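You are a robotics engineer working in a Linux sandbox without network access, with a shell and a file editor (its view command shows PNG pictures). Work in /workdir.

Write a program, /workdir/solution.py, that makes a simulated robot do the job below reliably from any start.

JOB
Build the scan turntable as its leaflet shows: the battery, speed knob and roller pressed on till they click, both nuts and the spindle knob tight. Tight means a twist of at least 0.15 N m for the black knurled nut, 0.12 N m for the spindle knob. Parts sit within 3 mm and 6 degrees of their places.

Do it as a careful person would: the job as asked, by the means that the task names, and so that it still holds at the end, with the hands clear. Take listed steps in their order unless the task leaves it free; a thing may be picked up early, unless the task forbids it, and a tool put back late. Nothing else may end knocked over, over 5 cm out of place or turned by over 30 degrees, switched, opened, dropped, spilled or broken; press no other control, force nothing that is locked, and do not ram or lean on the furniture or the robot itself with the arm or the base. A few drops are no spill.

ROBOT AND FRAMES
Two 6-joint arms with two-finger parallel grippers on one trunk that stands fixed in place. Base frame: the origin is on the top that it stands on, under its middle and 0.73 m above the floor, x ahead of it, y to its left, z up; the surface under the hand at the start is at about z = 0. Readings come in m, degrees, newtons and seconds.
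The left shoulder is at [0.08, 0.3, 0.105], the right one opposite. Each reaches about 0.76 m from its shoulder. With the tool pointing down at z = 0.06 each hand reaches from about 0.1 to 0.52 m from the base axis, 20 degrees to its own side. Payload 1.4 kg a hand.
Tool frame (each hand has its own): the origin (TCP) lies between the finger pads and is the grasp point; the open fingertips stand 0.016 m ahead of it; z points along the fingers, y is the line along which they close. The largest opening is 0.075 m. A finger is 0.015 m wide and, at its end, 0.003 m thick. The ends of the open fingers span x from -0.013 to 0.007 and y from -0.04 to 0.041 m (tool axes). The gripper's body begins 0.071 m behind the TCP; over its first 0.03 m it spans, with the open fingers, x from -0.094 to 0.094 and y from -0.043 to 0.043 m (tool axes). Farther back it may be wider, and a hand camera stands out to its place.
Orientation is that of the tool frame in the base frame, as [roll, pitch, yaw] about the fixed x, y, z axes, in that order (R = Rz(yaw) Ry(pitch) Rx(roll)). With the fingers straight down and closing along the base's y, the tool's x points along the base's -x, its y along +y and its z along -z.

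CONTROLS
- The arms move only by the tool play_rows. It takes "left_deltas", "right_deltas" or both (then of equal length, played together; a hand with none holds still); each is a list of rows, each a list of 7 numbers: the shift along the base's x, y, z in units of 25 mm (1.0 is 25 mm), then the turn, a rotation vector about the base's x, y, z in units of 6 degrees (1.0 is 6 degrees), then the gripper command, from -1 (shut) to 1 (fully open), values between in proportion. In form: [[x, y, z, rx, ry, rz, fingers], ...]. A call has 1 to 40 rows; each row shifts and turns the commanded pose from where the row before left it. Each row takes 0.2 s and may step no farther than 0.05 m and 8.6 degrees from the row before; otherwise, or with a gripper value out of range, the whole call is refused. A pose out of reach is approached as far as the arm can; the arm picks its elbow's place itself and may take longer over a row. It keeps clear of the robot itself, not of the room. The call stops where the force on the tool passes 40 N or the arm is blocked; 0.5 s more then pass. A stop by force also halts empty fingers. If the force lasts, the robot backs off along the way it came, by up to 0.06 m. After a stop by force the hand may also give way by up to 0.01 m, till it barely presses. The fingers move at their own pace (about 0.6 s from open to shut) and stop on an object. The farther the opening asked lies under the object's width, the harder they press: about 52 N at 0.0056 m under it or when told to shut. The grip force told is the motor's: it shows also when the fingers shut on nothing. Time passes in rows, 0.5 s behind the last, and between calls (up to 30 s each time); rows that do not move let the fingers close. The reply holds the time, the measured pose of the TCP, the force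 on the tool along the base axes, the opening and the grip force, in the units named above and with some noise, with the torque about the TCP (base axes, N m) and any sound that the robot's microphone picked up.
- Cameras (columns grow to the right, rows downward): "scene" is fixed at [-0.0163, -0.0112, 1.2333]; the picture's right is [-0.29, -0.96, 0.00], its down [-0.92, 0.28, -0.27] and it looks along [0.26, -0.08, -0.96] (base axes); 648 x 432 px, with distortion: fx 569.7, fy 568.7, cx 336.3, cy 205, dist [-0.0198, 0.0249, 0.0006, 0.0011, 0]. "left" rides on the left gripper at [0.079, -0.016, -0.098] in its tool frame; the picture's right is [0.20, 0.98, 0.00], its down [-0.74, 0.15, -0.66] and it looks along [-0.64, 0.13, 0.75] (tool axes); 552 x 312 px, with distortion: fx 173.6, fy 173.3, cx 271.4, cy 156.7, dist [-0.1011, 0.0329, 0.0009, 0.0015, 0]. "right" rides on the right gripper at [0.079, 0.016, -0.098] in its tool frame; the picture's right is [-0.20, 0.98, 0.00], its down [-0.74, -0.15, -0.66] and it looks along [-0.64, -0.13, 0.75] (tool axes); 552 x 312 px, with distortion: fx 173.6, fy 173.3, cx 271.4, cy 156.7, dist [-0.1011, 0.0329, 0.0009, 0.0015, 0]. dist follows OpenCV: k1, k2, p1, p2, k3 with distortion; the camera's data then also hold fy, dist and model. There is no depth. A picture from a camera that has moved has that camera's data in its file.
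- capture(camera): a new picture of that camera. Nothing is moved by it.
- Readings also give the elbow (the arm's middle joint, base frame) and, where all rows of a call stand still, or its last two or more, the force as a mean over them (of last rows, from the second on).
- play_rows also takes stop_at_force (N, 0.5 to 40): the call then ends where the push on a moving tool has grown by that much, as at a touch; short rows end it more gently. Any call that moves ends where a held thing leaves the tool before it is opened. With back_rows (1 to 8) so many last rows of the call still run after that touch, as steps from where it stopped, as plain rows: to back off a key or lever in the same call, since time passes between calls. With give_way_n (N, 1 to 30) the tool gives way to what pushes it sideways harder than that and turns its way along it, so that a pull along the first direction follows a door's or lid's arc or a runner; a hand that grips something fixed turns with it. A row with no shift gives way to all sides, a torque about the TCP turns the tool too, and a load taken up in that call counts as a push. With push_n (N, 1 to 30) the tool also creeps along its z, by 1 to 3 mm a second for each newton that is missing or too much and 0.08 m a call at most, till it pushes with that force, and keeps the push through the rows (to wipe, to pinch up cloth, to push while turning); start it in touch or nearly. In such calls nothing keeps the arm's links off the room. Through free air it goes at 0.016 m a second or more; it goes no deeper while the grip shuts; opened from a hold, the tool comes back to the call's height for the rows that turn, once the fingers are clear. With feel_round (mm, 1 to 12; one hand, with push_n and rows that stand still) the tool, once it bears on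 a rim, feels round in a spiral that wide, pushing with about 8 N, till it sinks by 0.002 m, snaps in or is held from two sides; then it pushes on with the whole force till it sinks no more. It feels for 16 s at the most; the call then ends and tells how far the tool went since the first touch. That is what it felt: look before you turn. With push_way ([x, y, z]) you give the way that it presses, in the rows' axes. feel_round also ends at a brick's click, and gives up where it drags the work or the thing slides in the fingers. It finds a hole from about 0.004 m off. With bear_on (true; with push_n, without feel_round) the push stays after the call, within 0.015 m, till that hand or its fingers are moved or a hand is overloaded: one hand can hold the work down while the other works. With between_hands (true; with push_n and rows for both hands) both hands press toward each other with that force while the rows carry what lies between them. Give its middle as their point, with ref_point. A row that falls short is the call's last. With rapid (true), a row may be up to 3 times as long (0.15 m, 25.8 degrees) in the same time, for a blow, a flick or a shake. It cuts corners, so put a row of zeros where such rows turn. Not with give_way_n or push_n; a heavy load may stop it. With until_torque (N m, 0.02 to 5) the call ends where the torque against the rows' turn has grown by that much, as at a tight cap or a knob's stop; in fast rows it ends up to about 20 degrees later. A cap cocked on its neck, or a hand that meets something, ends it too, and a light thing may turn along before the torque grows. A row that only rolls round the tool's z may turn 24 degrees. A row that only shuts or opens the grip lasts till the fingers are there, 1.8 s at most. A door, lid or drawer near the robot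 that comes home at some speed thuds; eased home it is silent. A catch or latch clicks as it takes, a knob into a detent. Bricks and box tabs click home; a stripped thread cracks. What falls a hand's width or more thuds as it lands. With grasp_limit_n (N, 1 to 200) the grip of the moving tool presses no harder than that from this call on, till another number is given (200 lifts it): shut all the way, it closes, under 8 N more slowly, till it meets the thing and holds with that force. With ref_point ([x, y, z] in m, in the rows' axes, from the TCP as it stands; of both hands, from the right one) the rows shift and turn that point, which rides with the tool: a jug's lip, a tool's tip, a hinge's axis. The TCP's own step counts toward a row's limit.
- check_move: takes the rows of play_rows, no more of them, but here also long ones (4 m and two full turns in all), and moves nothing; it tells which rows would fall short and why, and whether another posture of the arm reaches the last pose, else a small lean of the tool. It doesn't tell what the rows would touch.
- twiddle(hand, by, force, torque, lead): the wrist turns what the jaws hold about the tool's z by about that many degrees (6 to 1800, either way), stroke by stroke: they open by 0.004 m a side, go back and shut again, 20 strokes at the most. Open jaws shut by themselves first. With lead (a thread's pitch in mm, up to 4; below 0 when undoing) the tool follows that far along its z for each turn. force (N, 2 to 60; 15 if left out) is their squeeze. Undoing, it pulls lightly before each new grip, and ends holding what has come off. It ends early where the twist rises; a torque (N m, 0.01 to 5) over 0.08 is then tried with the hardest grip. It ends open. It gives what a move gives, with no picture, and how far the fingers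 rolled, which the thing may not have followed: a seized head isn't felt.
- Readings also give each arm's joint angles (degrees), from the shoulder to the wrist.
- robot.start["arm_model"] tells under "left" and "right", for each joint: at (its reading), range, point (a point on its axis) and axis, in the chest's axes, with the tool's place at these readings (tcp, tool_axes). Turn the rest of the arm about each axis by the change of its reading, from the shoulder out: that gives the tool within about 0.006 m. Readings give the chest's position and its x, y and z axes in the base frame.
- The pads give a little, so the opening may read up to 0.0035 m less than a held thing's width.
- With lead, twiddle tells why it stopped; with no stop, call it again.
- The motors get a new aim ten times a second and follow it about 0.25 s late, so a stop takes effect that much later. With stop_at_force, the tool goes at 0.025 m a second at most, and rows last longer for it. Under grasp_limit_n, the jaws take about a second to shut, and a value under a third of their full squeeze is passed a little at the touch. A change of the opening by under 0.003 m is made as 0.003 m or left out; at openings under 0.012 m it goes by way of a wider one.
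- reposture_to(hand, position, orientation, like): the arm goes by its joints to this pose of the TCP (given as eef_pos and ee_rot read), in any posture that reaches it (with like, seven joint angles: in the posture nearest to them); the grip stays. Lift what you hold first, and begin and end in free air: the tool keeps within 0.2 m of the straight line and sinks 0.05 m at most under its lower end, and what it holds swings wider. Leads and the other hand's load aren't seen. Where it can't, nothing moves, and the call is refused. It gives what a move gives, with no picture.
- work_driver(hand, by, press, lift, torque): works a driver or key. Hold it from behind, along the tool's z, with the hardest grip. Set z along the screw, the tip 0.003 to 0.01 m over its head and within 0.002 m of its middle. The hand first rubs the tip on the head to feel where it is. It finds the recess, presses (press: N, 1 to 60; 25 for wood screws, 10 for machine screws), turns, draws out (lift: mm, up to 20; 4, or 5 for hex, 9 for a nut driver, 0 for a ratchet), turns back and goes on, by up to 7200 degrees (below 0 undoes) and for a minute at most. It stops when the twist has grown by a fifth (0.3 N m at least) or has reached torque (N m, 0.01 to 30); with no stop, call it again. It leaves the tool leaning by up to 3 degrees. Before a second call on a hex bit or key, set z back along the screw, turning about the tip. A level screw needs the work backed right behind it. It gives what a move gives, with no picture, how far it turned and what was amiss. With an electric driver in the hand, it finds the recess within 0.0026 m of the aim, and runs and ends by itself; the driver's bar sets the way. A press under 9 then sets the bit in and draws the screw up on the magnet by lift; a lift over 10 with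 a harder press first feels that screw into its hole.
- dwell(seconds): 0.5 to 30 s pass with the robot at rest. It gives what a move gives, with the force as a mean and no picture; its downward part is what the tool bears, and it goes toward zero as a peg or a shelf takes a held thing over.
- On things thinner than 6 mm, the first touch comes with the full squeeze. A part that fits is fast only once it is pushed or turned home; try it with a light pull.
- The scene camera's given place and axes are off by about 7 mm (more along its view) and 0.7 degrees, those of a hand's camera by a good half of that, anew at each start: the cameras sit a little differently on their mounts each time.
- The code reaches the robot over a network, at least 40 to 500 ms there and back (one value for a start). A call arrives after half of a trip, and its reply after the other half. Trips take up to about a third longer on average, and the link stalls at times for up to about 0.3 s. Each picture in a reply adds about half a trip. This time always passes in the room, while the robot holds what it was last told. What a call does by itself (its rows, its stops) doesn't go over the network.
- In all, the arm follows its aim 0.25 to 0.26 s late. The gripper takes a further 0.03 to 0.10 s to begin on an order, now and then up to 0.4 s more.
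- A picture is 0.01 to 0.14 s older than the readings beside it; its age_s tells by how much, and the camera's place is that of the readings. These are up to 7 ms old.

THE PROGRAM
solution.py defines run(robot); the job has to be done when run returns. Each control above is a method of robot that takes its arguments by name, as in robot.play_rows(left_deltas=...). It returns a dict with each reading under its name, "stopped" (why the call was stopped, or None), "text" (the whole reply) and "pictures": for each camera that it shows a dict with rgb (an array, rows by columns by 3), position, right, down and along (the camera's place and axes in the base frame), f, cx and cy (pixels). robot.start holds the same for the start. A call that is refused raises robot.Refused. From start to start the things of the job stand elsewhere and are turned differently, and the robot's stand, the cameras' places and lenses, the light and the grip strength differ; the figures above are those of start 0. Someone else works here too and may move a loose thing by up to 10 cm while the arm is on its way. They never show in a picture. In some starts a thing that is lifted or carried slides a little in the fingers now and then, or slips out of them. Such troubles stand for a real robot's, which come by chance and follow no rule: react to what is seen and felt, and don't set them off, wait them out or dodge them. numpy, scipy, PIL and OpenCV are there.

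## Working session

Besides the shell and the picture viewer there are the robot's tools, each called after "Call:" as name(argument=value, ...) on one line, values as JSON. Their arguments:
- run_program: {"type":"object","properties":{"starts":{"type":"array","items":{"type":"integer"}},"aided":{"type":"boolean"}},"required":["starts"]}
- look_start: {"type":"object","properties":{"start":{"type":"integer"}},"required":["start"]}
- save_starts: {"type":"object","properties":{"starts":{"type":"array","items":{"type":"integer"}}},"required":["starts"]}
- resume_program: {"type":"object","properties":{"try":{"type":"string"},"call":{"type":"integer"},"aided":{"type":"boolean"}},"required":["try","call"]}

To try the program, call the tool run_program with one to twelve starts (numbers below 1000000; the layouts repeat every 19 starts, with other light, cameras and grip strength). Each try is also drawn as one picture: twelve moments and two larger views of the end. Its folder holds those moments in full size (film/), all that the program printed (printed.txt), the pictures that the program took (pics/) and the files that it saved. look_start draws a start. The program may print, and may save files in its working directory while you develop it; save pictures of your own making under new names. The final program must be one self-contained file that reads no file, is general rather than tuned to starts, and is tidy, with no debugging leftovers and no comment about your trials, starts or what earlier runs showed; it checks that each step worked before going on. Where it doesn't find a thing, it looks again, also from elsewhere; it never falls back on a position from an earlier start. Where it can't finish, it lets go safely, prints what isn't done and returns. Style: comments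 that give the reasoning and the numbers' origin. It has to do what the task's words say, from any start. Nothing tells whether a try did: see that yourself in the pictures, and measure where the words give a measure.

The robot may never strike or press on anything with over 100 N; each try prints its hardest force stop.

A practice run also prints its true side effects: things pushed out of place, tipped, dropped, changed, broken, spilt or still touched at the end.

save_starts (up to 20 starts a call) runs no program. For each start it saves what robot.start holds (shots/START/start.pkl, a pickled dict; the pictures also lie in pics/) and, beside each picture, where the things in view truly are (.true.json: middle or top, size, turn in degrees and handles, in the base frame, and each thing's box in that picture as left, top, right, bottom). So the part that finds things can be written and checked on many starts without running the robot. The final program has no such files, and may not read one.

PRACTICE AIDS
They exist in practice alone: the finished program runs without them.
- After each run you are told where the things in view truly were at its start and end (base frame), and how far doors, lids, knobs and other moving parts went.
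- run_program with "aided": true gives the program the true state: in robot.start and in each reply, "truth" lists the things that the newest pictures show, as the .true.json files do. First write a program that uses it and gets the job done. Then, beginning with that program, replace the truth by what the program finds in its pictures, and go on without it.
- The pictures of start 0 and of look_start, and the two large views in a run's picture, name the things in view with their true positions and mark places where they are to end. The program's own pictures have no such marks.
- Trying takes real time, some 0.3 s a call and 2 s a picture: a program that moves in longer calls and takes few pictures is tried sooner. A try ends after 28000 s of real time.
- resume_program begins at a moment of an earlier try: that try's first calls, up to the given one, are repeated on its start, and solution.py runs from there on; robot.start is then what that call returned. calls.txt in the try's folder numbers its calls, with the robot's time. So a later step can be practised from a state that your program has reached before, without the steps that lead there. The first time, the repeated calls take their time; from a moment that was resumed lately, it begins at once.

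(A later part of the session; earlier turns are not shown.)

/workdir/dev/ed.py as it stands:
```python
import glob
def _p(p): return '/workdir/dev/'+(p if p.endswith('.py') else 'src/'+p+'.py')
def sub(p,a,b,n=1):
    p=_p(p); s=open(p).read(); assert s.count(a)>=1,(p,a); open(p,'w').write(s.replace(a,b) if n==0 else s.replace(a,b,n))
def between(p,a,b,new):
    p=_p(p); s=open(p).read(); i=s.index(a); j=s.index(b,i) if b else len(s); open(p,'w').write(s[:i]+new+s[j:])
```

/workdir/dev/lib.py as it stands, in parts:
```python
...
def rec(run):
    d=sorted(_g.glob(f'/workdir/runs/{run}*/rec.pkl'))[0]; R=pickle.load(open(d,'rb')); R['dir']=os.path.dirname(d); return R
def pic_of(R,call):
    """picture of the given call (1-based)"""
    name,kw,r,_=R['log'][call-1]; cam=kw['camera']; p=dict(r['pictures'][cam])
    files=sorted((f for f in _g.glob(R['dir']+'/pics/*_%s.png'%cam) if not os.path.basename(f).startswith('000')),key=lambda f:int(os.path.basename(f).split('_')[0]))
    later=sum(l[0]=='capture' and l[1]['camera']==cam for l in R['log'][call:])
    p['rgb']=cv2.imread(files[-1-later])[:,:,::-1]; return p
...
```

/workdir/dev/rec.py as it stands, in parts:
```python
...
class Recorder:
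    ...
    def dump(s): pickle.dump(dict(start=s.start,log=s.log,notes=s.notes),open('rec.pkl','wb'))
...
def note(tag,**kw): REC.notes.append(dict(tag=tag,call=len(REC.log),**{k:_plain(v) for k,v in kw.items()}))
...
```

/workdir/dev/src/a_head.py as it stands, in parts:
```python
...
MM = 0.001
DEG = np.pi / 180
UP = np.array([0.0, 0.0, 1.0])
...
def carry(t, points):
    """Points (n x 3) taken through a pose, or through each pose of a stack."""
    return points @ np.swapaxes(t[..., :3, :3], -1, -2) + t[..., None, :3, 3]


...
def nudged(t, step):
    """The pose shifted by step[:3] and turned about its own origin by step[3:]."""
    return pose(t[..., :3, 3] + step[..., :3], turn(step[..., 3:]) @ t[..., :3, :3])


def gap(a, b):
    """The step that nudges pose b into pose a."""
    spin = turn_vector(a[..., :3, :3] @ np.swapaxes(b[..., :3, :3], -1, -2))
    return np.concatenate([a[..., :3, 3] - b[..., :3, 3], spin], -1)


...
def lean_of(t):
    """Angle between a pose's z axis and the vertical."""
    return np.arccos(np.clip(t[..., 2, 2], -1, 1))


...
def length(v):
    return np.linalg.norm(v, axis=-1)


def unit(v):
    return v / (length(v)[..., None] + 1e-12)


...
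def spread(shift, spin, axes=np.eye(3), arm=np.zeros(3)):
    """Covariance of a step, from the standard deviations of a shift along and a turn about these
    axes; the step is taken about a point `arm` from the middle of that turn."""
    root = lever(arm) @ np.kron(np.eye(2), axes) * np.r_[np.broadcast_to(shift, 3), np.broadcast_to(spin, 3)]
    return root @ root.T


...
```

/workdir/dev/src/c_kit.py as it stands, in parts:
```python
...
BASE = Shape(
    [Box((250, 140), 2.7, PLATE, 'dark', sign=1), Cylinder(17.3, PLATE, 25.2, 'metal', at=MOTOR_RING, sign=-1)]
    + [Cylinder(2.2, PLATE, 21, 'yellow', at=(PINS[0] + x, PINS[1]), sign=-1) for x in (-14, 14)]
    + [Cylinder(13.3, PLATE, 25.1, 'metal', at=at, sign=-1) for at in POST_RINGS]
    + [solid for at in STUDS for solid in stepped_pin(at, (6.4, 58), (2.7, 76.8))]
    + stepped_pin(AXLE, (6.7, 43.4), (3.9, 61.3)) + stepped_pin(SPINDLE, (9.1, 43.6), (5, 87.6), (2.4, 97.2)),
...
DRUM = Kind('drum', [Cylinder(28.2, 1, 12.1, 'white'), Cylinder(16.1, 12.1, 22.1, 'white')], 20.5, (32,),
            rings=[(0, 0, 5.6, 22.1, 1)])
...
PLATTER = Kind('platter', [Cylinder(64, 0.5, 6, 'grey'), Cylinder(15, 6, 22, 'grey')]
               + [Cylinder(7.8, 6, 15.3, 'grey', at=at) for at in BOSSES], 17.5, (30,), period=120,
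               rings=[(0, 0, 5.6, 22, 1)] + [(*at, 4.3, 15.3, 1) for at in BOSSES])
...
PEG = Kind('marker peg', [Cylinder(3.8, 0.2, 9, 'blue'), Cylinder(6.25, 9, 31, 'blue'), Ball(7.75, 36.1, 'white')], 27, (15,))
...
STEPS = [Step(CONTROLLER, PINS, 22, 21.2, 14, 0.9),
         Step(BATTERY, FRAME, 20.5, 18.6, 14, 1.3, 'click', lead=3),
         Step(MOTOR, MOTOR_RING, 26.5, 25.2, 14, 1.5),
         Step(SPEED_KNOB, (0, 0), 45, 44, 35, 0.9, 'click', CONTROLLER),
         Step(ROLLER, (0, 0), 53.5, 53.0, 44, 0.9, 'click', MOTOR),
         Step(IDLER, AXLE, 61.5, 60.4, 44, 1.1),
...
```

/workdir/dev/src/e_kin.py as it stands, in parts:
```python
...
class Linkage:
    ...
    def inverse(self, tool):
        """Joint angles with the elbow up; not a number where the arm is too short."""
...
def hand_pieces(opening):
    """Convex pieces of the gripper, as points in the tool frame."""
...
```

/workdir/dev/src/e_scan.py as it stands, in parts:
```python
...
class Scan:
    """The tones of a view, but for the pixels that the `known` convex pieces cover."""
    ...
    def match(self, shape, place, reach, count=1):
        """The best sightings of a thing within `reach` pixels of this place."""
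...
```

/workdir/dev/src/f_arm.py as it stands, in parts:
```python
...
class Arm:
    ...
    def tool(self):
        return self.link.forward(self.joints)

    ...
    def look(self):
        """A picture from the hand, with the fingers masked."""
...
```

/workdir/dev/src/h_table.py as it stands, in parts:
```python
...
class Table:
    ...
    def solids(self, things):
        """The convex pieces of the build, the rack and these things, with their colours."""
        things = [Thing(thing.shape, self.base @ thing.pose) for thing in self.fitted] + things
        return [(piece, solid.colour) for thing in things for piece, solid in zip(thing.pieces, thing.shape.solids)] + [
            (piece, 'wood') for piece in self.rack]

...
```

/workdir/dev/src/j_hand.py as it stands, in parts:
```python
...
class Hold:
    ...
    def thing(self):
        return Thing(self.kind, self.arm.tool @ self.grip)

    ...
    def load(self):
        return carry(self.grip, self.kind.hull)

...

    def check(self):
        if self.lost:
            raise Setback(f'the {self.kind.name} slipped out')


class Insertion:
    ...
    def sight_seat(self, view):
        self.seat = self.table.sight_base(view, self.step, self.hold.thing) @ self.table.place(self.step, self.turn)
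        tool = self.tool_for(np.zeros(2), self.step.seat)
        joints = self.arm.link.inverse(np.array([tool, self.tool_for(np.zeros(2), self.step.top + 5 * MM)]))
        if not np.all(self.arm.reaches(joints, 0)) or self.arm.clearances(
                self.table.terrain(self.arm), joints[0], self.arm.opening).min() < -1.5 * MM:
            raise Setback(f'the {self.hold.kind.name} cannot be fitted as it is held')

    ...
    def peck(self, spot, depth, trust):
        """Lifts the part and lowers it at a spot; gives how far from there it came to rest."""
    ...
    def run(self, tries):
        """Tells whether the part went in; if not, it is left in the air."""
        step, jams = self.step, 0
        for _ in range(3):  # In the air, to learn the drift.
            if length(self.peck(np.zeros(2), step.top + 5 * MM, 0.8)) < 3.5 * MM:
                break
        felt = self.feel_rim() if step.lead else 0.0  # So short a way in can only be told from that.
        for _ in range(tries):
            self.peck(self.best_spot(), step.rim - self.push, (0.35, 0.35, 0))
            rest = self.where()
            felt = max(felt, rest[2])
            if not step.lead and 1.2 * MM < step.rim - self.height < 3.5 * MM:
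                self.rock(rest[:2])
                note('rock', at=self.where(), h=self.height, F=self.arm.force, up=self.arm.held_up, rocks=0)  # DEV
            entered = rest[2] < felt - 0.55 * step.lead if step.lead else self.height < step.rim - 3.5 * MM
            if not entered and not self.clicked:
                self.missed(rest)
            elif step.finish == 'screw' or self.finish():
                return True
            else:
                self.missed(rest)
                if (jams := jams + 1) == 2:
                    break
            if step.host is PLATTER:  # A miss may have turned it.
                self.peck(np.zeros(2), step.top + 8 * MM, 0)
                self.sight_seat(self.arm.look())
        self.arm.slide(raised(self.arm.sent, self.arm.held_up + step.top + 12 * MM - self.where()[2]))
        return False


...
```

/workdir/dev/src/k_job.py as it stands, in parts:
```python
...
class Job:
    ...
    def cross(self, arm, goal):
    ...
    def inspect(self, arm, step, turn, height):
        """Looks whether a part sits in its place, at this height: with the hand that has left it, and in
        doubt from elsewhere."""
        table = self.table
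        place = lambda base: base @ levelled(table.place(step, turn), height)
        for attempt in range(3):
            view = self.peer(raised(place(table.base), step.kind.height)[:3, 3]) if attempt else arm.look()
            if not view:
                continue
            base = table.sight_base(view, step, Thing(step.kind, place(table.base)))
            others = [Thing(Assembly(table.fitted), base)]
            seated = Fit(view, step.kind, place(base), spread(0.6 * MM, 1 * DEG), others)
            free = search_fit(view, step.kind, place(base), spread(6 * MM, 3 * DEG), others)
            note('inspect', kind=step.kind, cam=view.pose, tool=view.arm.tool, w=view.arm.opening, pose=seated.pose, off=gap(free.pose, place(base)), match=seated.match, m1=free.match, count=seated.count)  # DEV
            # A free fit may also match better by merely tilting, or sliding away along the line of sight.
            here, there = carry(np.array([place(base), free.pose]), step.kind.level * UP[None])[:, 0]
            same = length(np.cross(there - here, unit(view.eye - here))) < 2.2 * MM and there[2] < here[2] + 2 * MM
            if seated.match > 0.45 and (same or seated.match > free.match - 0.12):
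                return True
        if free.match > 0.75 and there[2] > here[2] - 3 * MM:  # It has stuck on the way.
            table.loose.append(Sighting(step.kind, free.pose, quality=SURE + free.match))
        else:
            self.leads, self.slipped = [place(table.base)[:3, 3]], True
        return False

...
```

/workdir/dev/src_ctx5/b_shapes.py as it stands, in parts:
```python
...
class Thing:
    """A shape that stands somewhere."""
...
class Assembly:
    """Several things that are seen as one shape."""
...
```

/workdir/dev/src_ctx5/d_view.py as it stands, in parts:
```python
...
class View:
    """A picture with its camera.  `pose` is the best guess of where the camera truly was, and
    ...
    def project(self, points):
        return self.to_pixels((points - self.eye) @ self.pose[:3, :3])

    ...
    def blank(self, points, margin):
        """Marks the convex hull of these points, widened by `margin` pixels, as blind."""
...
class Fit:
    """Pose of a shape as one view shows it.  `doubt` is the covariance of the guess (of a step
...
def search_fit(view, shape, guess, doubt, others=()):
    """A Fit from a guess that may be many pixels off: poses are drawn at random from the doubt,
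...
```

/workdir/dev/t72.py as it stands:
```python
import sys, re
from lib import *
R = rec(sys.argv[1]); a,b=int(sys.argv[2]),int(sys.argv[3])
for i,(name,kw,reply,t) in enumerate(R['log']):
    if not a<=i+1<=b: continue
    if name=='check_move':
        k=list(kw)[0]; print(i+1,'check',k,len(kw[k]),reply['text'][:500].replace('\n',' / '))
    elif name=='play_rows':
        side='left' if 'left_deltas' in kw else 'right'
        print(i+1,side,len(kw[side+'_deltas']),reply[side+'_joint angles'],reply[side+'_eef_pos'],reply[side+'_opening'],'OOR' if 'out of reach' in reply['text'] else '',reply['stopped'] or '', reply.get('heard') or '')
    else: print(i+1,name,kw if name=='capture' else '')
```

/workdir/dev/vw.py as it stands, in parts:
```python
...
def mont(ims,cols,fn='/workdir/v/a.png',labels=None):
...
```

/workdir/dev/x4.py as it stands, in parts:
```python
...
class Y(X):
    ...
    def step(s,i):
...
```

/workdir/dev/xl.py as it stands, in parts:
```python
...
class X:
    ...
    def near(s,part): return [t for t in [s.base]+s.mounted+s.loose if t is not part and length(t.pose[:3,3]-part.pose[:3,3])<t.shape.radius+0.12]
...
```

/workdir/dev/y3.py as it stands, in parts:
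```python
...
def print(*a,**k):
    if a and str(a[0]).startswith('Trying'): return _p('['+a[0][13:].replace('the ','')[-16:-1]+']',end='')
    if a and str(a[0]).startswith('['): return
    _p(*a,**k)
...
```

```bash
cd /workdir/dev; grep -n "def spread" -A14 src/a_head.py; cat > t111.py <<'E'
from lib import *
import glob,os
KIND={k.name:k for k in (s.kind for s in STEPS)}; KIND['base']=BASE
runs=[os.path.basename(d) for d in sorted(glob.glob('../runs/04[0-9]_*')+glob.glob('../runs/032_start26')+glob.glob('../runs/038_start49'))][int(sys.argv[1])::2]
out=[]
for name in runs:
    R=rec(name); N=R['notes']
    for j,n in enumerate(N):
        if n['tag']=='base' and n['part'][0]=='marker peg' and n['w']<.017:
            c=n['call']; tr=R['log'][c-1][2].get('truth') or []; guess=n['part'][1]
            p=[t for t in tr if t['name']=='marker peg' and length(np.array(t['centre'])-guess[:3,3]-.022*UP)<.015]
            if not p or guess[2,3]>.105: continue
            v=View(pic_of(R,c)); v.pose=n['cam']; tool=n['tool']
            for q in hand_pieces(n['w']): v.blank(carry(tool,q),3)
            others=[Thing(Assembly(Thing(KIND[k_],q) for k_,q in n['fitted']),n['pose'])]
            ball=carry(guess,PEG.solids[-1].middle[None])[0]
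            doubt=spread(np.array([.5,.3,.5])*MM,np.array([.4,6,.8])*DEG,tool[:3,:3],guess[:3,3]-ball)
            f=search_fit(v,PEG,guess,doubt,others); f0=Fit(v,PEG,guess,spread(.3*MM,.3*DEG),others)
            sw=np.degrees(gap(f.pose,guess)[3:]@tool[:3,1])
            kind='sq' if N[j+1]['tag']=='square' else 'air'
            out.append((name,c,kind,p[0]['tilt'],np.degrees(lean_of(guess)),np.degrees(lean_of(f.pose)),sw,f0.match,f.match,f.count))
pickle.dump(out,open(f'/tmp/t111_{sys.argv[1]}.pkl','wb'))
E
(python t111.py 0 & python t111.py 1; wait) 2>&1 | tail; python - <<'E'
import pickle,numpy as np
O=sum((pickle.load(open(f'/tmp/t111_{i}.pkl','rb')) for i in (0,1)),[])
for k in 'air','sq':
    A=np.array([o[3:] for o in O if o[2]==k]); B=A[A[:,0]<=3]
    print(k,len(A),'swing pct',np.percentile(B[:,3],[1,5,25,50,75,95,99]).round(1),'m0',np.percentile(B[:,4],[1,5,50]).round(2),'m',np.percentile(B[:,5],[1,5,50]).round(2),'true tilt',np.percentile(A[:,0],[50,90,99]))
for o in O:
    if o[3]>4 or abs(o[6])>5: print(o[0],o[1],o[2],np.round(o[3:],2).tolist())
E
```

```text
121:def spread(shift, spin, axes=np.eye(3), arm=np.zeros(3)):
122-    """Covariance of a step, from the standard deviations of a shift along and a turn about these
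123-    axes; the step is taken about a point `arm` from the middle of that turn."""
124-    root = lever(arm) @ np.kron(np.eye(2), axes) * np.r_[np.broadcast_to(shift, 3), np.broadcast_to(spin, 3)]
125-    return root @ root.T
126-
127-
128-def from_line(points, start, end):
129-    """Distances of points from the straight piece between two others."""
130-    off, run = points - start[..., None, :], (end - start)[..., None, :]
131-    return length(off - np.clip((off * run).sum(-1) / ((run * run).sum(-1) + 1e-12), 0, 1)[..., None] * run)
air 164 swing pct [-3.5 -0.6  0.   0.6  1.7 10.  12.7] m0 [0.67 0.75 0.89] m [0.61 0.65 0.9 ] true tilt [1.   2.   8.74]
sq 253 swing pct [-13.1  -4.2   0.1   1.3   2.8   7.3  10.5] m0 [0.56 0.68 0.88] m [0.67 0.73 0.89] true tilt [2. 3. 4.]
040_start44 943 sq [1.0, 1.0, 4.94, 5.79, 1.0, 0.9, 41.0]
040_start52 839 air [2.0, 0.67, 8.01, 7.66, 0.84, 0.63, 45.0]
040_start58 847 air [1.0, 0.25, 6.72, 6.5, 0.86, 0.74, 42.0]
040_start58 854 sq [1.0, 1.23, 9.5, 8.37, 0.96, 0.75, 45.0]
040_start60 910 sq [2.0, 0.89, 5.04, 5.82, 0.79, 0.76, 29.0]
040_start63 969 sq [2.0, 1.57, 4.84, 6.33, 0.97, 0.78, 37.0]
040_start66 886 air [2.0, 1.07, 6.92, 5.84, 0.85, 0.62, 52.0]
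040_start66 922 air [2.0, 0.5, 6.38, 5.88, 0.82, 0.59, 41.0]
040_start66 952 air [0.0, 0.2, 5.63, 5.43, 0.75, 0.71, 41.0]
042_start111 860 air [2.0, 0.32, 4.81, -5.02, 0.6, 0.89, 19.0]
042_start111 890 air [2.0, 0.24, 10.92, 10.68, 0.88, 0.63, 53.0]
042_start64 862 sq [1.0, 1.88, 7.4, 5.52, 0.84, 0.85, 26.0]
042_start69 918 air [2.0, 0.6, 11.23, 10.64, 0.79, 0.71, 48.0]
042_start69 923 sq [3.0, 1.7, 9.74, 8.17, 0.9, 0.79, 38.0]
046_start300 822 sq [1.0, 0.59, 12.68, -13.19, 0.77, 0.66, 17.0]
046_start303 1063 air [3.0, 0.54, 11.86, 11.33, 0.82, 0.63, 56.0]
046_start316 868 sq [1.0, 1.19, 3.96, 5.14, 0.68, 0.86, 21.0]
046_start328 989 air [1.0, 0.87, 7.99, 7.43, 0.86, 0.67, 42.0]
046_start328 995 sq [1.0, 1.52, 8.34, 6.83, 0.73, 0.92, 39.0]
046_start356 869 air [0.0, 0.77, 8.91, 8.6, 0.89, 0.65, 43.0]
046_start356 873 sq [1.0, 0.69, 12.2, 11.7, 1.0, 0.88, 35.0]
046_start356 1042 air [2.0, 0.25, 14.13, 14.32, 0.94, 0.62, 54.0]
047_start301 957 sq [2.0, 1.07, 17.05, -16.11, 0.67, 0.83, 18.0]
047_start301 961 sq [2.0, 1.16, 12.97, -11.97, 0.62, 0.78, 23.0]
047_start351 904 sq [0.0, 1.18, 5.38, 5.41, 0.65, 0.85, 26.0]
047_start403 967 air [1.0, 0.35, 14.99, 14.95, 0.69, 0.34, 59.0]
047_start407 808 air [2.0, 1.12, 6.15, 5.02, 0.89, 0.76, 58.0]
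047_start407 835 air [1.0, 0.24, 6.19, 6.35, 0.94, 0.77, 43.0]
047_start407 840 sq [2.0, 1.09, 8.91, 8.13, 0.89, 0.85, 47.0]
047_start407 860 air [1.0, 0.41, 7.95, 7.54, 0.88, 0.7, 43.0]
038_start49 868 air [1.0, 0.15, 11.1, 11.19, 0.87, 0.81, 59.0]
038_start49 893 air [1.0, 0.56, 9.04, 8.88, 0.76, 0.87, 32.0]
040_start46 881 air [1.0, 0.51, 11.94, 11.5, 0.89, 0.72, 57.0]
040_start57 816 sq [0.0, 1.08, 7.0, 7.98, 0.83, 0.89, 36.0]
040_start57 818 sq [1.0, 1.03, 6.07, 7.01, 0.74, 0.83, 36.0]
040_start57 820 sq [1.0, 0.83, 5.1, 5.88, 0.56, 0.86, 36.0]
040_start62 859 sq [1.0, 0.87, 8.22, 7.38, 0.86, 0.87, 47.0]
040_start62 862 sq [1.0, 0.97, 12.59, 11.71, 0.97, 0.69, 54.0]
040_start62 864 sq [1.0, 1.15, 8.85, 7.91, 0.9, 0.83, 48.0]
040_start62 896 sq [1.0, 0.8, 5.65, 5.06, 1.0, 0.96, 28.0]
040_start74 860 sq [2.0, 0.21, 12.69, -12.81, 0.89, 0.95, 19.0]
040_start74 862 sq [2.0, 0.13, 13.92, -14.01, 1.0, 0.9, 20.0]
040_start74 864 sq [2.0, 0.11, 9.17, -9.28, 0.78, 0.76, 25.0]
040_start74 886 air [2.0, 0.18, 12.93, -13.03, 0.85, 0.71, 14.0]
042_start110 1270 sq [3.0, 0.42, 10.68, -11.11, 0.95, 0.74, 19.0]
042_start110 1299 sq [2.0, 1.37, 7.33, 6.32, 0.9, 0.76, 39.0]
042_start113 1068 sq [2.0, 0.15, 8.08, 8.13, 0.88, 0.86, 29.0]
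042_start113 1095 sq [1.0, 0.64, 7.69, 7.25, 0.88, 0.62, 37.0]
042_start65 832 air [1.0, 0.48, 5.5, 5.02, 0.95, 0.72, 43.0]
042_start65 841 sq [1.0, 1.91, 8.03, 6.13, 0.9, 0.85, 40.0]
042_start65 865 air [1.0, 0.46, 7.87, 7.45, 0.89, 0.71, 41.0]
042_start68 891 air [1.0, 0.41, 6.93, 7.27, 0.91, 0.83, 42.0]
042_start68 896 sq [1.0, 1.58, 7.99, 6.51, 0.77, 0.87, 38.0]
042_start68 916 air [2.0, 0.19, 8.53, 8.54, 0.89, 0.62, 37.0]
042_start68 992 sq [0.0, 3.01, 3.43, -6.44, 0.73, 0.8, 15.0]
042_start68 994 sq [0.0, 3.06, 3.73, -6.79, 0.74, 0.85, 13.0]
046_start332 927 sq [3.0, 2.16, 8.7, 10.38, 0.85, 0.77, 32.0]
046_start332 988 sq [4.0, 1.47, 11.18, 12.2, 0.85, 0.45, 58.0]
046_start332 1059 air [1.0, 0.21, 9.87, 9.87, 0.9, 0.72, 46.0]
046_start357 1071 sq [2.0, 2.6, 10.56, -12.95, 0.96, 0.82, 17.0]
046_start357 1155 sq [2.0, 1.76, 8.78, -9.4, 0.82, 0.79, 19.0]
047_start332 952 sq [1.0, 1.0, 6.75, 6.04, 0.8, 0.89, 37.0]
047_start400 817 air [6.0, 0.22, 6.41, 6.5, 0.62, 0.9, 54.0]
047_start400 820 air [7.0, 0.29, 7.68, 7.53, 0.53, 0.87, 54.0]
047_start400 823 air [8.0, 0.26, 7.86, 7.75, 0.54, 0.89, 55.0]
047_start400 826 air [10.0, 0.2, 10.05, 10.2, 0.5, 0.91, 57.0]
047_start400 829 air [12.0, 0.33, 10.9, 11.01, 0.49, 0.92, 57.0]
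047_start400 834 sq [16.0, 1.4, 8.23, 9.58, 0.53, 0.89, 27.0]
047_start400 860 air [1.0, 0.24, 11.62, 11.37, 0.85, 0.67, 53.0]
047_start400 865 sq [1.0, 1.51, 7.74, 6.23, 0.75, 0.86, 43.0]
047_start402 821 sq [2.0, 0.89, 8.26, 9.01, 0.92, 0.78, 38.0]
047_start404 871 sq [1.0, 1.17, 8.23, 7.41, 0.83, 0.91, 36.0]
047_start406 867 sq [1.0, 1.06, 8.17, 7.27, 0.83, 0.77, 41.0]
047_start408 907 sq [1.0, 0.98, 11.39, 10.55, 0.95, 0.89, 36.0]
047_start408 932 sq [2.0, 1.29, 9.24, -9.78, 1.0, 0.94, 17.0]
```

```bash
cd /workdir/dev; cat > t112.py <<'E'
from lib import *
import glob,os,collections
NAME={'speed controller':'speed controller','can motor':'motor','idler wheel':'idler','drum wheel':'drum','ball post':'ball post','motor bridge':'bridge','scan platter':'platter','marker peg':'marker peg','battery pack':'battery','speed knob':'speed knob','drive roller':'roller','black knurled nut':'nut','spindle knob':'spindle knob'}
KIND={k.name:k for k in (s.kind for s in STEPS)}
D=collections.defaultdict(list)
for d in sorted(glob.glob('../runs/03[2-9]_*')+glob.glob('../runs/04[0-9]_*')):
    try: R=rec(os.path.basename(d))
    except Exception as e: continue
    name=os.path.basename(d)
    for n in R['notes']:
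        if n['tag']=='inspect' and 'm1' in n:
            k=KIND[n['kind']]; P=n['pose']; F=nudged(P,n['off']); p=k.level*UP[None]
            dlt=(carry(F,p)-carry(P,p))[0]; s=unit(carry(P,p)[0]-n['cam'][:3,3])
            tr=R['log'][n['call']-1][2].get('truth') or []
            t=[t for t in tr if NAME.get(t['name'])==k.name]
            mid=carry(P,k.middle[None])[0]
            t=min(t,key=lambda t:length(np.array(t['centre'])-mid)) if t else None
            lab='?' if t is None else 'ok' if length(np.array(t['centre'])-mid)<.0055 and t['tilt']<8 else 'bad' if length(np.array(t['centre'])-mid)<.06 else '?'
            D[k.name].append((name,n['call'],lab,n['match'],n['m1'],length(np.cross(dlt,s))*1e3,dlt[2]*1e3,n['count']))
for k,L in D.items():
    A=np.array([l[3:] for l in L if l[2]!='bad'])
    if len(A): print(k,len(A),'seated pct',np.percentile(A[:,0],[0,1,3,10,50]).round(2))
    for l in L:
        if l[2]=='bad' or l[3]<.62: print('    ',*l[:3],np.round(l[3:],2).tolist())
E
python t112.py
```

```text
speed controller 83 seated pct [0.78 0.84 0.87 0.89 0.93]
motor 94 seated pct [0.52 0.57 0.58 0.62 0.74]
     036_start14 148 bad [0.5, 0.67, 10.43, -6.14, 151.0]
     036_start14 151 bad [0.4, 0.5, 11.02, -9.87, 194.0]
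     036_start14 154 bad [0.4, 0.53, 13.75, -4.89, 197.0]
     036_start21 130 ok [0.62, 0.73, 1.1, -0.08, 167.0]
     036_start41 190 ok [0.52, 0.74, 1.69, 0.95, 193.0]
     038_start61 137 ok [0.6, 0.71, 1.62, 1.72, 163.0]
     042_start110 130 ok [0.58, 0.73, 0.75, 0.18, 182.0]
     042_start209 147 ok [0.61, 0.63, 5.09, 12.28, 187.0]
     046_start351 150 ok [0.61, 0.73, 1.62, -1.76, 163.0]
     046_start351 154 ok [0.57, 0.8, 0.92, 0.12, 195.0]
     047_start402 134 ok [0.6, 0.72, 3.4, 17.43, 186.0]
     047_start403 133 ok [0.62, 0.64, 0.31, 2.17, 162.0]
     047_start405 149 ok [0.57, 0.72, 1.36, 1.83, 192.0]
idler 80 seated pct [0.7  0.72 0.73 0.77 0.82]
drum 80 seated pct [0.7  0.72 0.74 0.76 0.83]
ball post 250 seated pct [0.56 0.61 0.64 0.68 0.79]
     032_start26 320 ok [0.6, 0.69, 1.62, 3.4, 95.0]
     036_start26 310 ok [0.58, 0.69, 1.14, 5.85, 95.0]
     037_start42 97 ok [0.62, 0.8, 8.46, 7.44, 104.0]
     042_start105 1674 ok [0.56, 0.94, 3.27, -2.96, 104.0]
     046_start356 317 ok [0.62, 0.69, 0.88, 5.96, 90.0]
bridge 79 seated pct [0.83 0.83 0.83 0.86 0.9 ]
platter 78 seated pct [0.59 0.7  0.75 0.77 0.82]
     046_start332 761 ok [0.59, 0.59, 0.52, -0.02, 721.0]
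marker peg 240 seated pct [0.32 0.59 0.67 0.75 0.87]
     032_start20 839 ok [0.32, 0.84, 11.45, -17.99, 78.0]
     032_start20 843 ok [0.55, 0.81, 3.65, -4.99, 66.0]
     032_start26 907 bad [0.32, 0.87, 6.23, -13.56, 93.0]
     032_start26 910 bad [0.33, 0.9, 7.72, -7.03, 92.0]
     032_start26 913 bad [0.51, 0.85, 7.96, 1.82, 79.0]
     032_start36 916 ok [0.57, 0.88, 3.09, 2.03, 49.0]
     038_start49 910 bad [0.38, 0.42, 3.82, -2.23, 36.0]
     038_start49 913 bad [0.53, 0.9, 16.31, 3.79, 86.0]
     038_start49 916 bad [0.4, 0.92, 21.06, -0.57, 80.0]
     042_start64 866 ok [0.62, 0.53, 4.75, -1.1, 57.0]
     047_start301 927 ok [0.62, 0.72, 0.5, 1.09, 58.0]
     047_start400 838 bad [0.32, 0.57, 12.76, -7.28, 78.0]
     047_start400 841 bad [0.49, 0.55, 4.55, -7.89, 74.0]
```

```bash
cd /workdir/dev; cat > /tmp/e3.py <<'E'
from ed import *
sub('j_hand',"""    def check(self):
        if self.lost:""",'''    def follow_swing(self, view, others):
        """A peg is held by its ball, about which a push may swing it.  Tells whether it plainly has."""
        tool, guess = self.arm.tool, self.thing.pose
        doubt = spread(np.array([0.5, 0.3, 0.5]) * MM, np.array([0.4, 6, 0.8]) * DEG, tool[:3, :3],
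                       -guess[:3, :3] @ PEG.solids[-1].middle)
        stayed, swung = Fit(view, PEG, guess, spread(0.3 * MM, 0.3 * DEG), others), search_fit(view, PEG, guess, doubt, others)
        note('swing', m0=stayed.match, match=swung.match, count=swung.count, off=gap(swung.pose, guess))  # DEV
        if plainly := swung.match > stayed.match + 0.2 and swung.count > 35:
            self.grip = inverse(tool) @ swung.pose
        return plainly

    def check(self):
        if self.lost:''')
sub('j_hand',"""            if step.host is PLATTER:  # A miss may have turned it.
                self.peck(np.zeros(2), step.top + 8 * MM, 0)
                self.sight_seat(self.arm.look())
""","""            if step.kind is PEG:  # A miss may have turned the platter, or swung the peg.
                self.peck(np.zeros(2), step.top + 8 * MM, 0)
                view = self.arm.look()
                if self.hold.follow_swing(view, [self.table.build]):
                    self.odds[:] = self.odds.mean()
                self.sight_seat(view)
""")
sub('k_job',"""            if seated.match > 0.45 and (same or seated.match > free.match - 0.12):
                return True
""","""            # Where the part is missing, up to 0.55 of its edges match by chance.
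            if seated.match > max(0.6, free.match - 0.12) or same and seated.match > 0.45 and free.match > 0.68:
                return True
""")
E
PYTHONPATH=. python /tmp/e3.py; for a in "402 825 882" "404 198 254" "406 281 343" "403 209 282" "408 325 382"; do set -- $a; echo "=== $a"; python t100.py 047_start$1 $2 $3 land base held 2>&1 | cut -c1-170 | head -42; done
```

```text
=== 402 825 882
825 inspect 0.80 0.81 89 [2.2, 1.7, -2.4, -39.3, -28.4, 1.7]
837 ident speed knob -> speed knob 1.26 0.54 [344.7, 379.3, -0.2]
840 ident speed knob -> speed knob 1.05 0.52 [418.9, 360.7, -0.0]
856 ident marker peg -> marker peg 1.80 0.89 [212.6, -332.7, 0.4]
858 MOVE marker peg right 1.67 [212.6, -332.7, 0.4] lean 0 toolz [-0.17  0.04 -0.98] None
860 ident marker peg -> marker peg 1.50 0.93 [211.5, -333.5, -0.1]
863 low marker peg 0.94 [212.0, -333.9, 1.8] [211.5, -333.5, -0.1] 0
872 peck [0.0, 0.0] [1.9, -0.9, 89.3] h 89.3 up 1.8 F [ 0.5 -0.4  1.6]
873 peck [-0.0, 0.0] [-0.1, 0.6, 72.5] h 72.5 up -0.8 F [0.  1.3 1.3]
874 sink [-1.7, 1.2, 71.9] h 71.9 up 10.2 F [ 0.3 -0.4 10.1] 
876 square 0.9
880 inspect 0.76 0.78 76 [-2.7, -2.9, -9.7, 17.2, 5.9, 0.0]
=== 404 198 254
231 MOVE idler left 4.33 [110.8, 180.8, 1.0] lean 0 toolz [-0.17  0.3  -0.94] None
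233 ident idler -> idler 1.94 0.95 [109.8, 180.4, 0.6]
236 low idler 0.83 [109.9, 179.3, 0.7] [109.8, 180.4, 0.6] 0
245 peck [0.0, 0.0] [2.0, 2.8, 62.0] h 62.0 up -4.5 F [1.  0.7 0.4]
246 peck [0.0, 0.0] [-0.6, 1.0, 68.5] h 68.5 up 2.0 F [ 3.9 -1.2  0.3]
247 peck [0.0, -0.1] [-0.3, -0.0, 50.5] h 50.6 up 6.9 F [ 3.7 -0.8  3. ]
248 sink [-0.6, 0.1, 49.1] h 49.1 up 16.6 F [2.9 0.2 8.1] 
249 sink [0.0, -0.4, 41.8] h 41.9 up 7.4 F [2.3 1.8 0.7] 
250 sink [-0.5, -0.2, 41.1] h 41.1 up 17.3 F [ 7.4  0.1 10.8] 
254 inspect 0.88 0.59 229 [3.6, 6.9, -22.0, 67.8, 26.1, -0.0]
=== 406 281 343
281 inspect 0.82 0.87 95 [-3.4, 0.5, 2.4, 29.0, 44.6, 0.8]
286 ident drum -> drum 0.49 0.39 [577.1, 124.9, 0.2]
308 ident marker peg -> marker peg 1.93 0.91 [470.0, -372.6, 0.1]
314 ident nut -> nut 1.96 0.98 [142.5, -121.7, -0.3]
317 ident marker peg -> marker peg 1.94 0.98 [256.1, -240.4, 0.4]
317 ident nut -> ball post 1.31 0.86 [377.9, -257.5, -0.2]
319 MOVE ball post right 1.3 [377.9, -257.5, -0.2] lean 0 toolz [ 0.15  0.15 -0.98] None
321 ident platter -> platter 1.92 0.91 [468.0, -273.6, 0.5]
321 ident ball post -> ball post 1.64 0.93 [377.5, -254.1, 0.1]
325 low ball post 0.82 [377.6, -256.7, 0.2] [377.5, -254.1, 0.1] 0
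327 low ball post 0.82 [377.3, -256.7, 0.7] [377.6, -256.7, 0.2] 0
336 peck [0.0, 0.0] [1.1, -0.1, 28.1] h 28.1 up -3.4 F [0.7 1.  0.7]
337 peck [0.0, 0.0] [0.5, -0.5, 32.2] h 32.2 up 0.7 F [1.1 1.4 1.2]
338 peck [0.0, -0.1] [-0.2, 0.1, 19.3] h 19.3 up 4.1 F [1.9 1.7 0.8]
339 sink [0.5, 0.6, 14.3] h 14.3 up 4.7 F [0.9 0.4 4.6] 
343 inspect 0.68 0.77 97 [-6.6, 2.6, 3.5, 26.6, 87.9, 1.1]
=== 403 209 282
209 inspect 0.79 0.81 228 [0.6, -0.8, -0.9, -19.9, 6.0, 0.0]
212 MOVE drum right 2.36 [377.1, 129.2, -0.5] lean 0 toolz [ 0.2   0.35 -0.91] None
214 ident drum -> drum 0.42 0.82 [375.9, 130.0, 1.6]
214 SETBACK the drum is not where it was seen
220 MOVE drum right 2.96 [376.8, 129.9, 0.0] lean 0 toolz [ 0.2   0.35 -0.91] None
222 ident drum -> drum 0.43 0.80 [376.1, 129.5, 1.6]
222 SETBACK the drum is not where it was seen
230 ident drum -> drum 1.83 0.82 [378.2, 128.9, -0.2]
232 MOVE drum right 4.05 [378.2, 128.9, -0.2] lean 0 toolz [ 0.11  0.39 -0.91] None
234 ident drum -> drum 0.36 0.76 [374.9, 130.2, 1.6]
234 SETBACK the drum is not where it was seen
243 ident motor -> spindle knob 0.60 0.25 [38.3, 220.5, 0.1]
253 ident drum -> drum 1.86 0.85 [378.7, 130.9, -0.4]
255 MOVE drum right 4.06 [378.7, 130.9, -0.4] lean 0 toolz [ 0.29  0.29 -0.91] None
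257 ident drum -> drum 1.76 0.79 [375.9, 129.8, 1.5]
263 low drum 0.79 [376.5, 130.0, 2.3] [375.9, 129.8, 1.5] 0
272 peck [0.0, 0.0] [1.2, 0.9, 98.5] h 98.5 up -3.5 F [1.3 1.7 0.9]
273 peck [0.0, 0.0] [1.0, -0.4, 100.7] h 100.8 up -1.3 F [1.8 2.2 0.2]
274 peck [-0.1, -0.1] [-0.1, 0.6, 77.1] h 77.1 up 2.1 F [1.  1.1 1.5]
275 sink [-0.4, 0.2, 65.1] h 65.1 up -1.3 F [-0.6 -0.2 -0.4] 
276 sink [-0.5, -0.1, 52.7] h 52.8 up -1.7 F [-0.6 -1.7 -0.3] 
277 sink [-0.9, 1.1, 44.5] h 44.6 up 2.5 F [-0.7 -0.3  4.2] 
278 sink [0.0, 1.0, 44.0] h 44.1 up 10.2 F [-0.2  0.8 10.1] 
282 inspect 0.73 0.79 299 [-1.2, 0.0, 1.0, 9.9, 26.2, 0.0]
=== 408 325 382
325 inspect 0.83 0.90 104 [4.6, -3.6, -0.1, -77.5, -103.1, 1.7]
335 SETBACK no grip takes the bridge to its place
339 ident bridge -> bridge 1.95 0.93 [243.5, 261.1, -1.8]
342 MOVE bridge left 6.61 [243.5, 261.1, -1.8] lean 0 toolz [ 0.    0.17 -0.98] [180.0, -0.0, 0.0]
344 ident bridge -> bridge 1.96 0.92 [241.1, 263.9, -0.4]
347 low bridge 0.94 [241.9, 263.8, -0.6] [241.1, 263.9, -0.4] 0
361 MOVE bridge left 2.53 [178.8, -0.6, 0.0] lean 0 toolz [-0.   -0.21 -0.98] None
363 ident bridge -> bridge 1.97 0.93 [178.9, 0.5, -1.3]
366 low bridge 0.94 [179.6, 0.2, -1.3] [178.9, 0.5, -1.3] 0
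375 peck [0.0, 0.0] [-0.7, 1.1, 80.4] h 80.4 up -1.6 F [ 2.7 -1.3  0.4]
376 peck [0.0, -0.0] [-1.0, -0.5, 64.3] h 64.4 up 1.3 F [ 1.2 -0.2  0.5]
377 sink [-1.0, -0.2, 56.4] h 56.5 up 6.2 F [ 2.1 -0.5  4.7] 
378 sink [-1.5, -0.0, 55.8] h 55.8 up 13.4 F [ 2.  -1.3  7.2] 
382 inspect 0.86 0.92 244 [-0.5, -0.8, 0.8, 11.7, -18.8, 1.8]
```

```bash
cd /workdir/dev; python - <<'E'
from lib import *
R=rec('047_start403'); ims=[]
for c in 214,234,257:
    n=[n for n in R['notes'] if n['call']==c and n['tag']=='ident' and n['kind']=='drum'][0]
    v=View(pic_of(R,c)); v.pose=n['cam']
    for p in hand_pieces(n['w']): v.blank(carry(n['tool'],p),3)
    s=Scan(v); u=v.project(n['pose'][None,:3,3]+.012*UP+[0.02,0,0])[0].astype(int)
    print(c,[(round(x.quality,2),round(x.gain)) for x in s.match(DRUM,n['pose'],2)],s.tones[u[1],u[0]],s.backdrop[u[1],u[0]])
    ims+=[v.rgb.astype(np.uint8),np.dstack([s.mat*255,s.open*120,s.open*120]).astype(np.uint8)]
mont(ims,2)
E
```

```text
214 [(np.float64(-0.5), -489)] [0.45 0.22 0.08] [0.33 0.12 0.05]
234 [(np.float64(-0.74), -684)] [-0.08  0.15  0.06] [0.33 0.13 0.05]
257 [(np.float64(0.86), 1692)] [0.52 0.26 0.08] [ 0.04 -0.03  0.  ]
```

View /workdir/v/a.png

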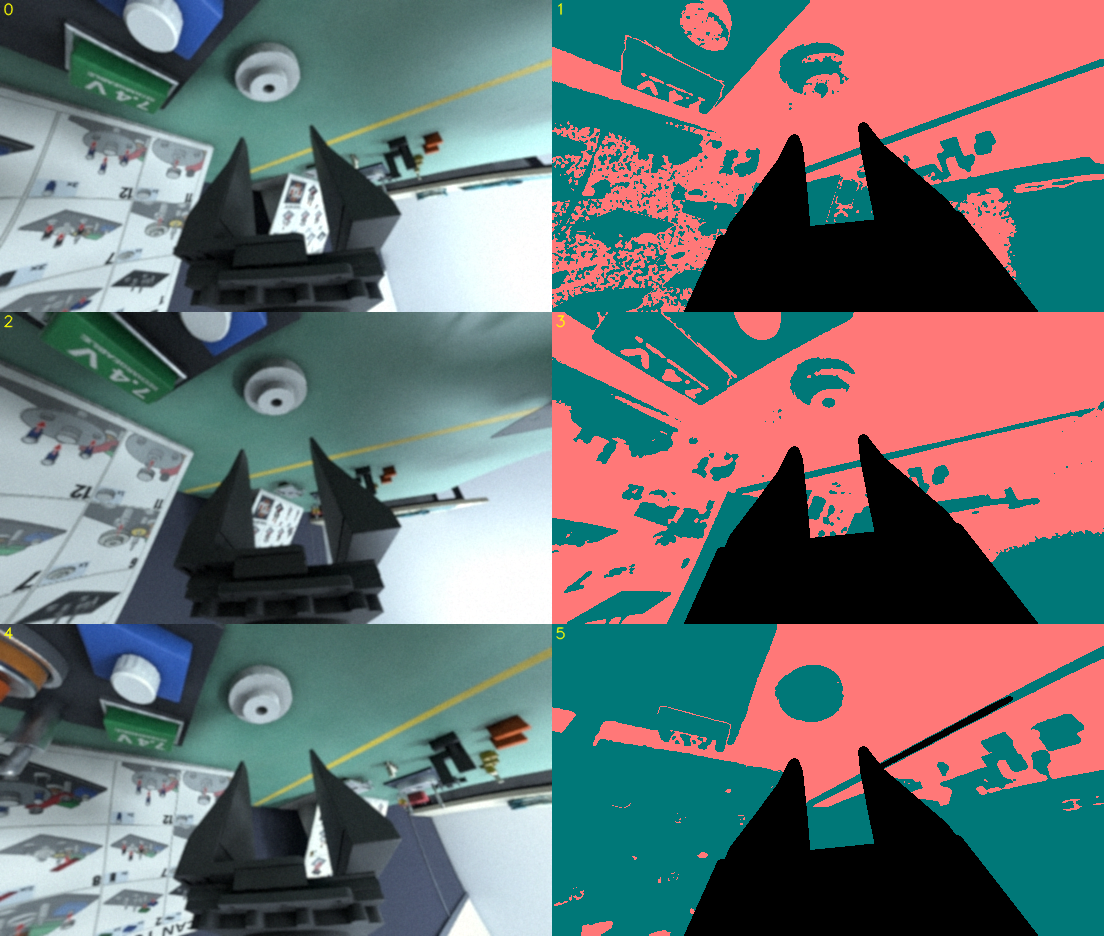

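```bash
cd /workdir/dev; cat > t113.py <<'E'
from lib import *
import glob,os,collections
NAME={'speed controller':'speed controller','can motor':'motor','idler wheel':'idler','drum wheel':'drum','ball post':'ball post','motor bridge':'bridge','scan platter':'platter','marker peg':'marker peg','battery pack':'battery','speed knob':'speed knob','drive roller':'roller','black knurled nut':'nut','spindle knob':'spindle knob'}
for d in sorted(glob.glob('../runs/03[2-9]_*')+glob.glob('../runs/04[0-9]_*')):
    try: R=rec(os.path.basename(d))
    except Exception as e: continue
    name=os.path.basename(d)
    tr=[(i+1,t) for i,l in enumerate(R['log']) if l[2] and l[2].get('truth') for t in l[2]['truth']]
    if not tr: continue
    C=np.array([t['centre'][:2] for _,t in tr]); I=np.array([i for i,_ in tr])
    for n in R['notes']:
        if n['tag']=='ident' and n['match']>.6 and n['score']-.15<=.58:
            col=n['score']-n['match']-.1*(n['kind']==n['was'])
            p=n['pose'][:2,3]; dd=length(C-p); near=np.nonzero((dd<.02)&(np.abs(I-n['call'])<15))[0]
            t=tr[near[np.argmin(dd[near])]][1]['name'] if len(near) else '?'
            print(name,n['call'],n['kind'],'is',t,'OK' if NAME.get(t)==n['kind'] else '','%.2f col %.2f'%(n['match'],col),(p*1e3).round())
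E
python t113.py; python t100.py 047_start404 196 232 2>&1 | cut -c1-170 | head; python t72.py 047_start404 198 232 | cut -c1-120 | head -40
```

```text
032_start24 113 drum is drum wheel OK 0.79 col -0.28 [471. 300.]
032_start24 149 speed knob is ?  0.67 col -0.04 [392. 433.]
034_start0 289 speed knob is speed knob OK 0.87 col -0.50 [ 252. -149.]
034_start0 289 drum is drum wheel OK 0.86 col -0.34 [ 151. -216.]
034_start1 229 spindle knob is ?  1.00 col -0.41 [235. -64.]
034_start16 465 nut is ?  0.63 col -0.05 [394. 333.]
034_start3 353 spindle knob is ?  0.73 col -0.10 [ 419. -145.]
034_start5 167 speed knob is speed knob OK 0.71 col -0.16 [129. -12.]
034_start8 340 drum is drum wheel OK 0.67 col -0.23 [410. 112.]
035_start12 673 nut is marker peg  0.63 col -0.03 [227.  33.]
036_start33 909 speed knob is toothed rack  0.68 col -0.08 [392. 439.]
039_start49 16 nut is marker peg  0.65 col 0.00 [472. -93.]
042_start105 130 spindle knob is ?  0.61 col -0.03 [117.  76.]
042_start113 381 speed knob is ?  0.61 col -0.03 [392. 464.]
042_start16 310 roller is ball post  0.60 col -0.50 [ 193. -461.]
046_start356 911 speed knob is toothed rack  0.69 col -0.07 [392. 447.]
047_start403 214 drum is drum wheel OK 0.82 col -0.50 [376. 130.]
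047_start403 222 drum is drum wheel OK 0.80 col -0.47 [376. 130.]
047_start403 234 drum is drum wheel OK 0.76 col -0.50 [375. 130.]
231 MOVE idler left 4.33 [110.8, 180.8, 1.0] lean 0 toolz [-0.17  0.3  -0.94] None
198 right 4 [40.4, 36.4, 0.0, 62.5, 66.7, 82.8, -31.7] [0.4054, -0.0085, 0.0953] 0.0267   
199 right 30 [-115.3, 20.4, 0.0, 54.1, 80.3, 89.8, 0.0] [-0.1081, -0.6571, 0.2395] 0.0267   
200 capture {'camera': 'scene'}
201 check right_deltas 33 right hand would fall short: row 26, 27, 28, 29, 30, 31, 32, 33 (row 26: the arm would meet th
202 check right_deltas 33 right hand would fall short: row 26, 27, 28, 29, 30, 31, 32, 33 (row 26: the arm would meet th
203 check right_deltas 32 right hand would fall short: row 25, 26, 27, 28, 29, 30, 31, 32 (row 25: the arm would meet th
204 check right_deltas 33 right hand would fall short: row 27, 28, 30, 31, 32, 33 (row 27: the arm would meet the robot'
205 check right_deltas 31 right hand would fall short: row 26, 27, 28, 29, 30, 31 (row 26: the arm would meet the robot'
206 check right_deltas 32 right hand would fall short: row 26, 27, 31 (row 26: the arm would meet the robot's body; shor
207 check right_deltas 32 right hand would fall short: row 25, 26, 27, 28, 29, 30, 31, 32 (row 25: the arm would meet th
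208 check right_deltas 33 right hand would fall short: row 26, 27, 28, 30, 31, 32, 33 (row 26: the arm would meet the ro
209 check right_deltas 33 right hand would fall short: row 26, 27, 28, 29, 30, 31, 32, 33 (row 26: the arm would meet th
210 check right_deltas 30 right hand would fall short: row 24, 25, 28, 29, 30 (row 24: the arm would meet the robot's bo
211 check right_deltas 31 right hand would fall short: row 25, 26, 30 (row 25: the arm would meet the robot's body; shor
212 check right_deltas 33 right hand would fall short: row 26, 27, 28, 29, 30, 31, 32, 33 (row 26: the arm would meet th
213 check right_deltas 31 right hand would fall short: row 24, 25, 26, 27, 28, 29, 30, 31 (row 24: the arm would meet th
214 check right_deltas 33 right hand would fall short: row 26, 27, 28, 29, 30, 31, 32, 33 (row 26: the arm would meet th
215 check right_deltas 33 right hand would fall short: row 26, 27, 28, 30, 31, 32, 33 (row 26: the arm would meet the ro
216 check right_deltas 29 right hand would fall short: row 24, 25, 26, 27, 28, 29 (row 24: the arm would meet the robot'
217 check right_deltas 33 right hand would fall short: row 27, 28, 29, 30, 31, 32, 33 (row 27: the arm would meet the ro
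218 check right_deltas 33 right hand would fall short: row 28 (row 28: the arm would meet the robot's body; short by 0.0
219 check right_deltas 33 right hand would fall short: row 27, 28, 31, 32 (row 27: the arm would meet the robot's body; 
220 check right_deltas 33 right hand would fall short: row 26, 27, 28, 29, 30, 31, 32, 33 (row 26: the arm would meet th
221 check right_deltas 32 right hand would fall short: row 26, 27, 31 (row 26: the arm would meet the robot's body; shor
222 check right_deltas 32 right hand would fall short: row 25, 26, 27, 28, 29, 30, 31, 32 (row 25: the arm would meet th
223 check right_deltas 33 right hand would fall short: row 26, 27, 28, 29, 30, 31, 32, 33 (row 26: the arm would meet th
224 check right_deltas 33 right hand would fall short: row 27, 28, 31, 32, 33 (row 27: the arm would meet the robot's bo
225 check right_deltas 32 right hand would fall short: row 26, 27, 28, 29, 30, 31, 32 (row 26: the arm would meet the ro
226 check right_deltas 27 right hand would fall short: row 22, 23, 24, 25, 26, 27 (row 22: the arm would meet the robot'
227 check right_deltas 33 right hand would fall short: row 27, 28, 31, 32 (row 27: the arm would meet the robot's body; 
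228 check right_deltas 32 right hand would fall short: row 26, 27 (row 26: the arm would meet the robot's body; short by
229 check right_deltas 32 right hand would fall short: row 25, 26, 27, 28, 29, 30, 31, 32 (row 25: the arm would meet th
230 check right_deltas 33 right hand would fall short: row 26, 27, 28, 29, 30, 31, 32, 33 (row 26: the arm would meet th
231 check left_deltas 29 every row is in reach
232 left 30 [66.5, -2.0, 0.0, 122.0, 77.5, 87.7, 7.3] [0.1042, 0.1678, 0.0828] 0.0623   
```

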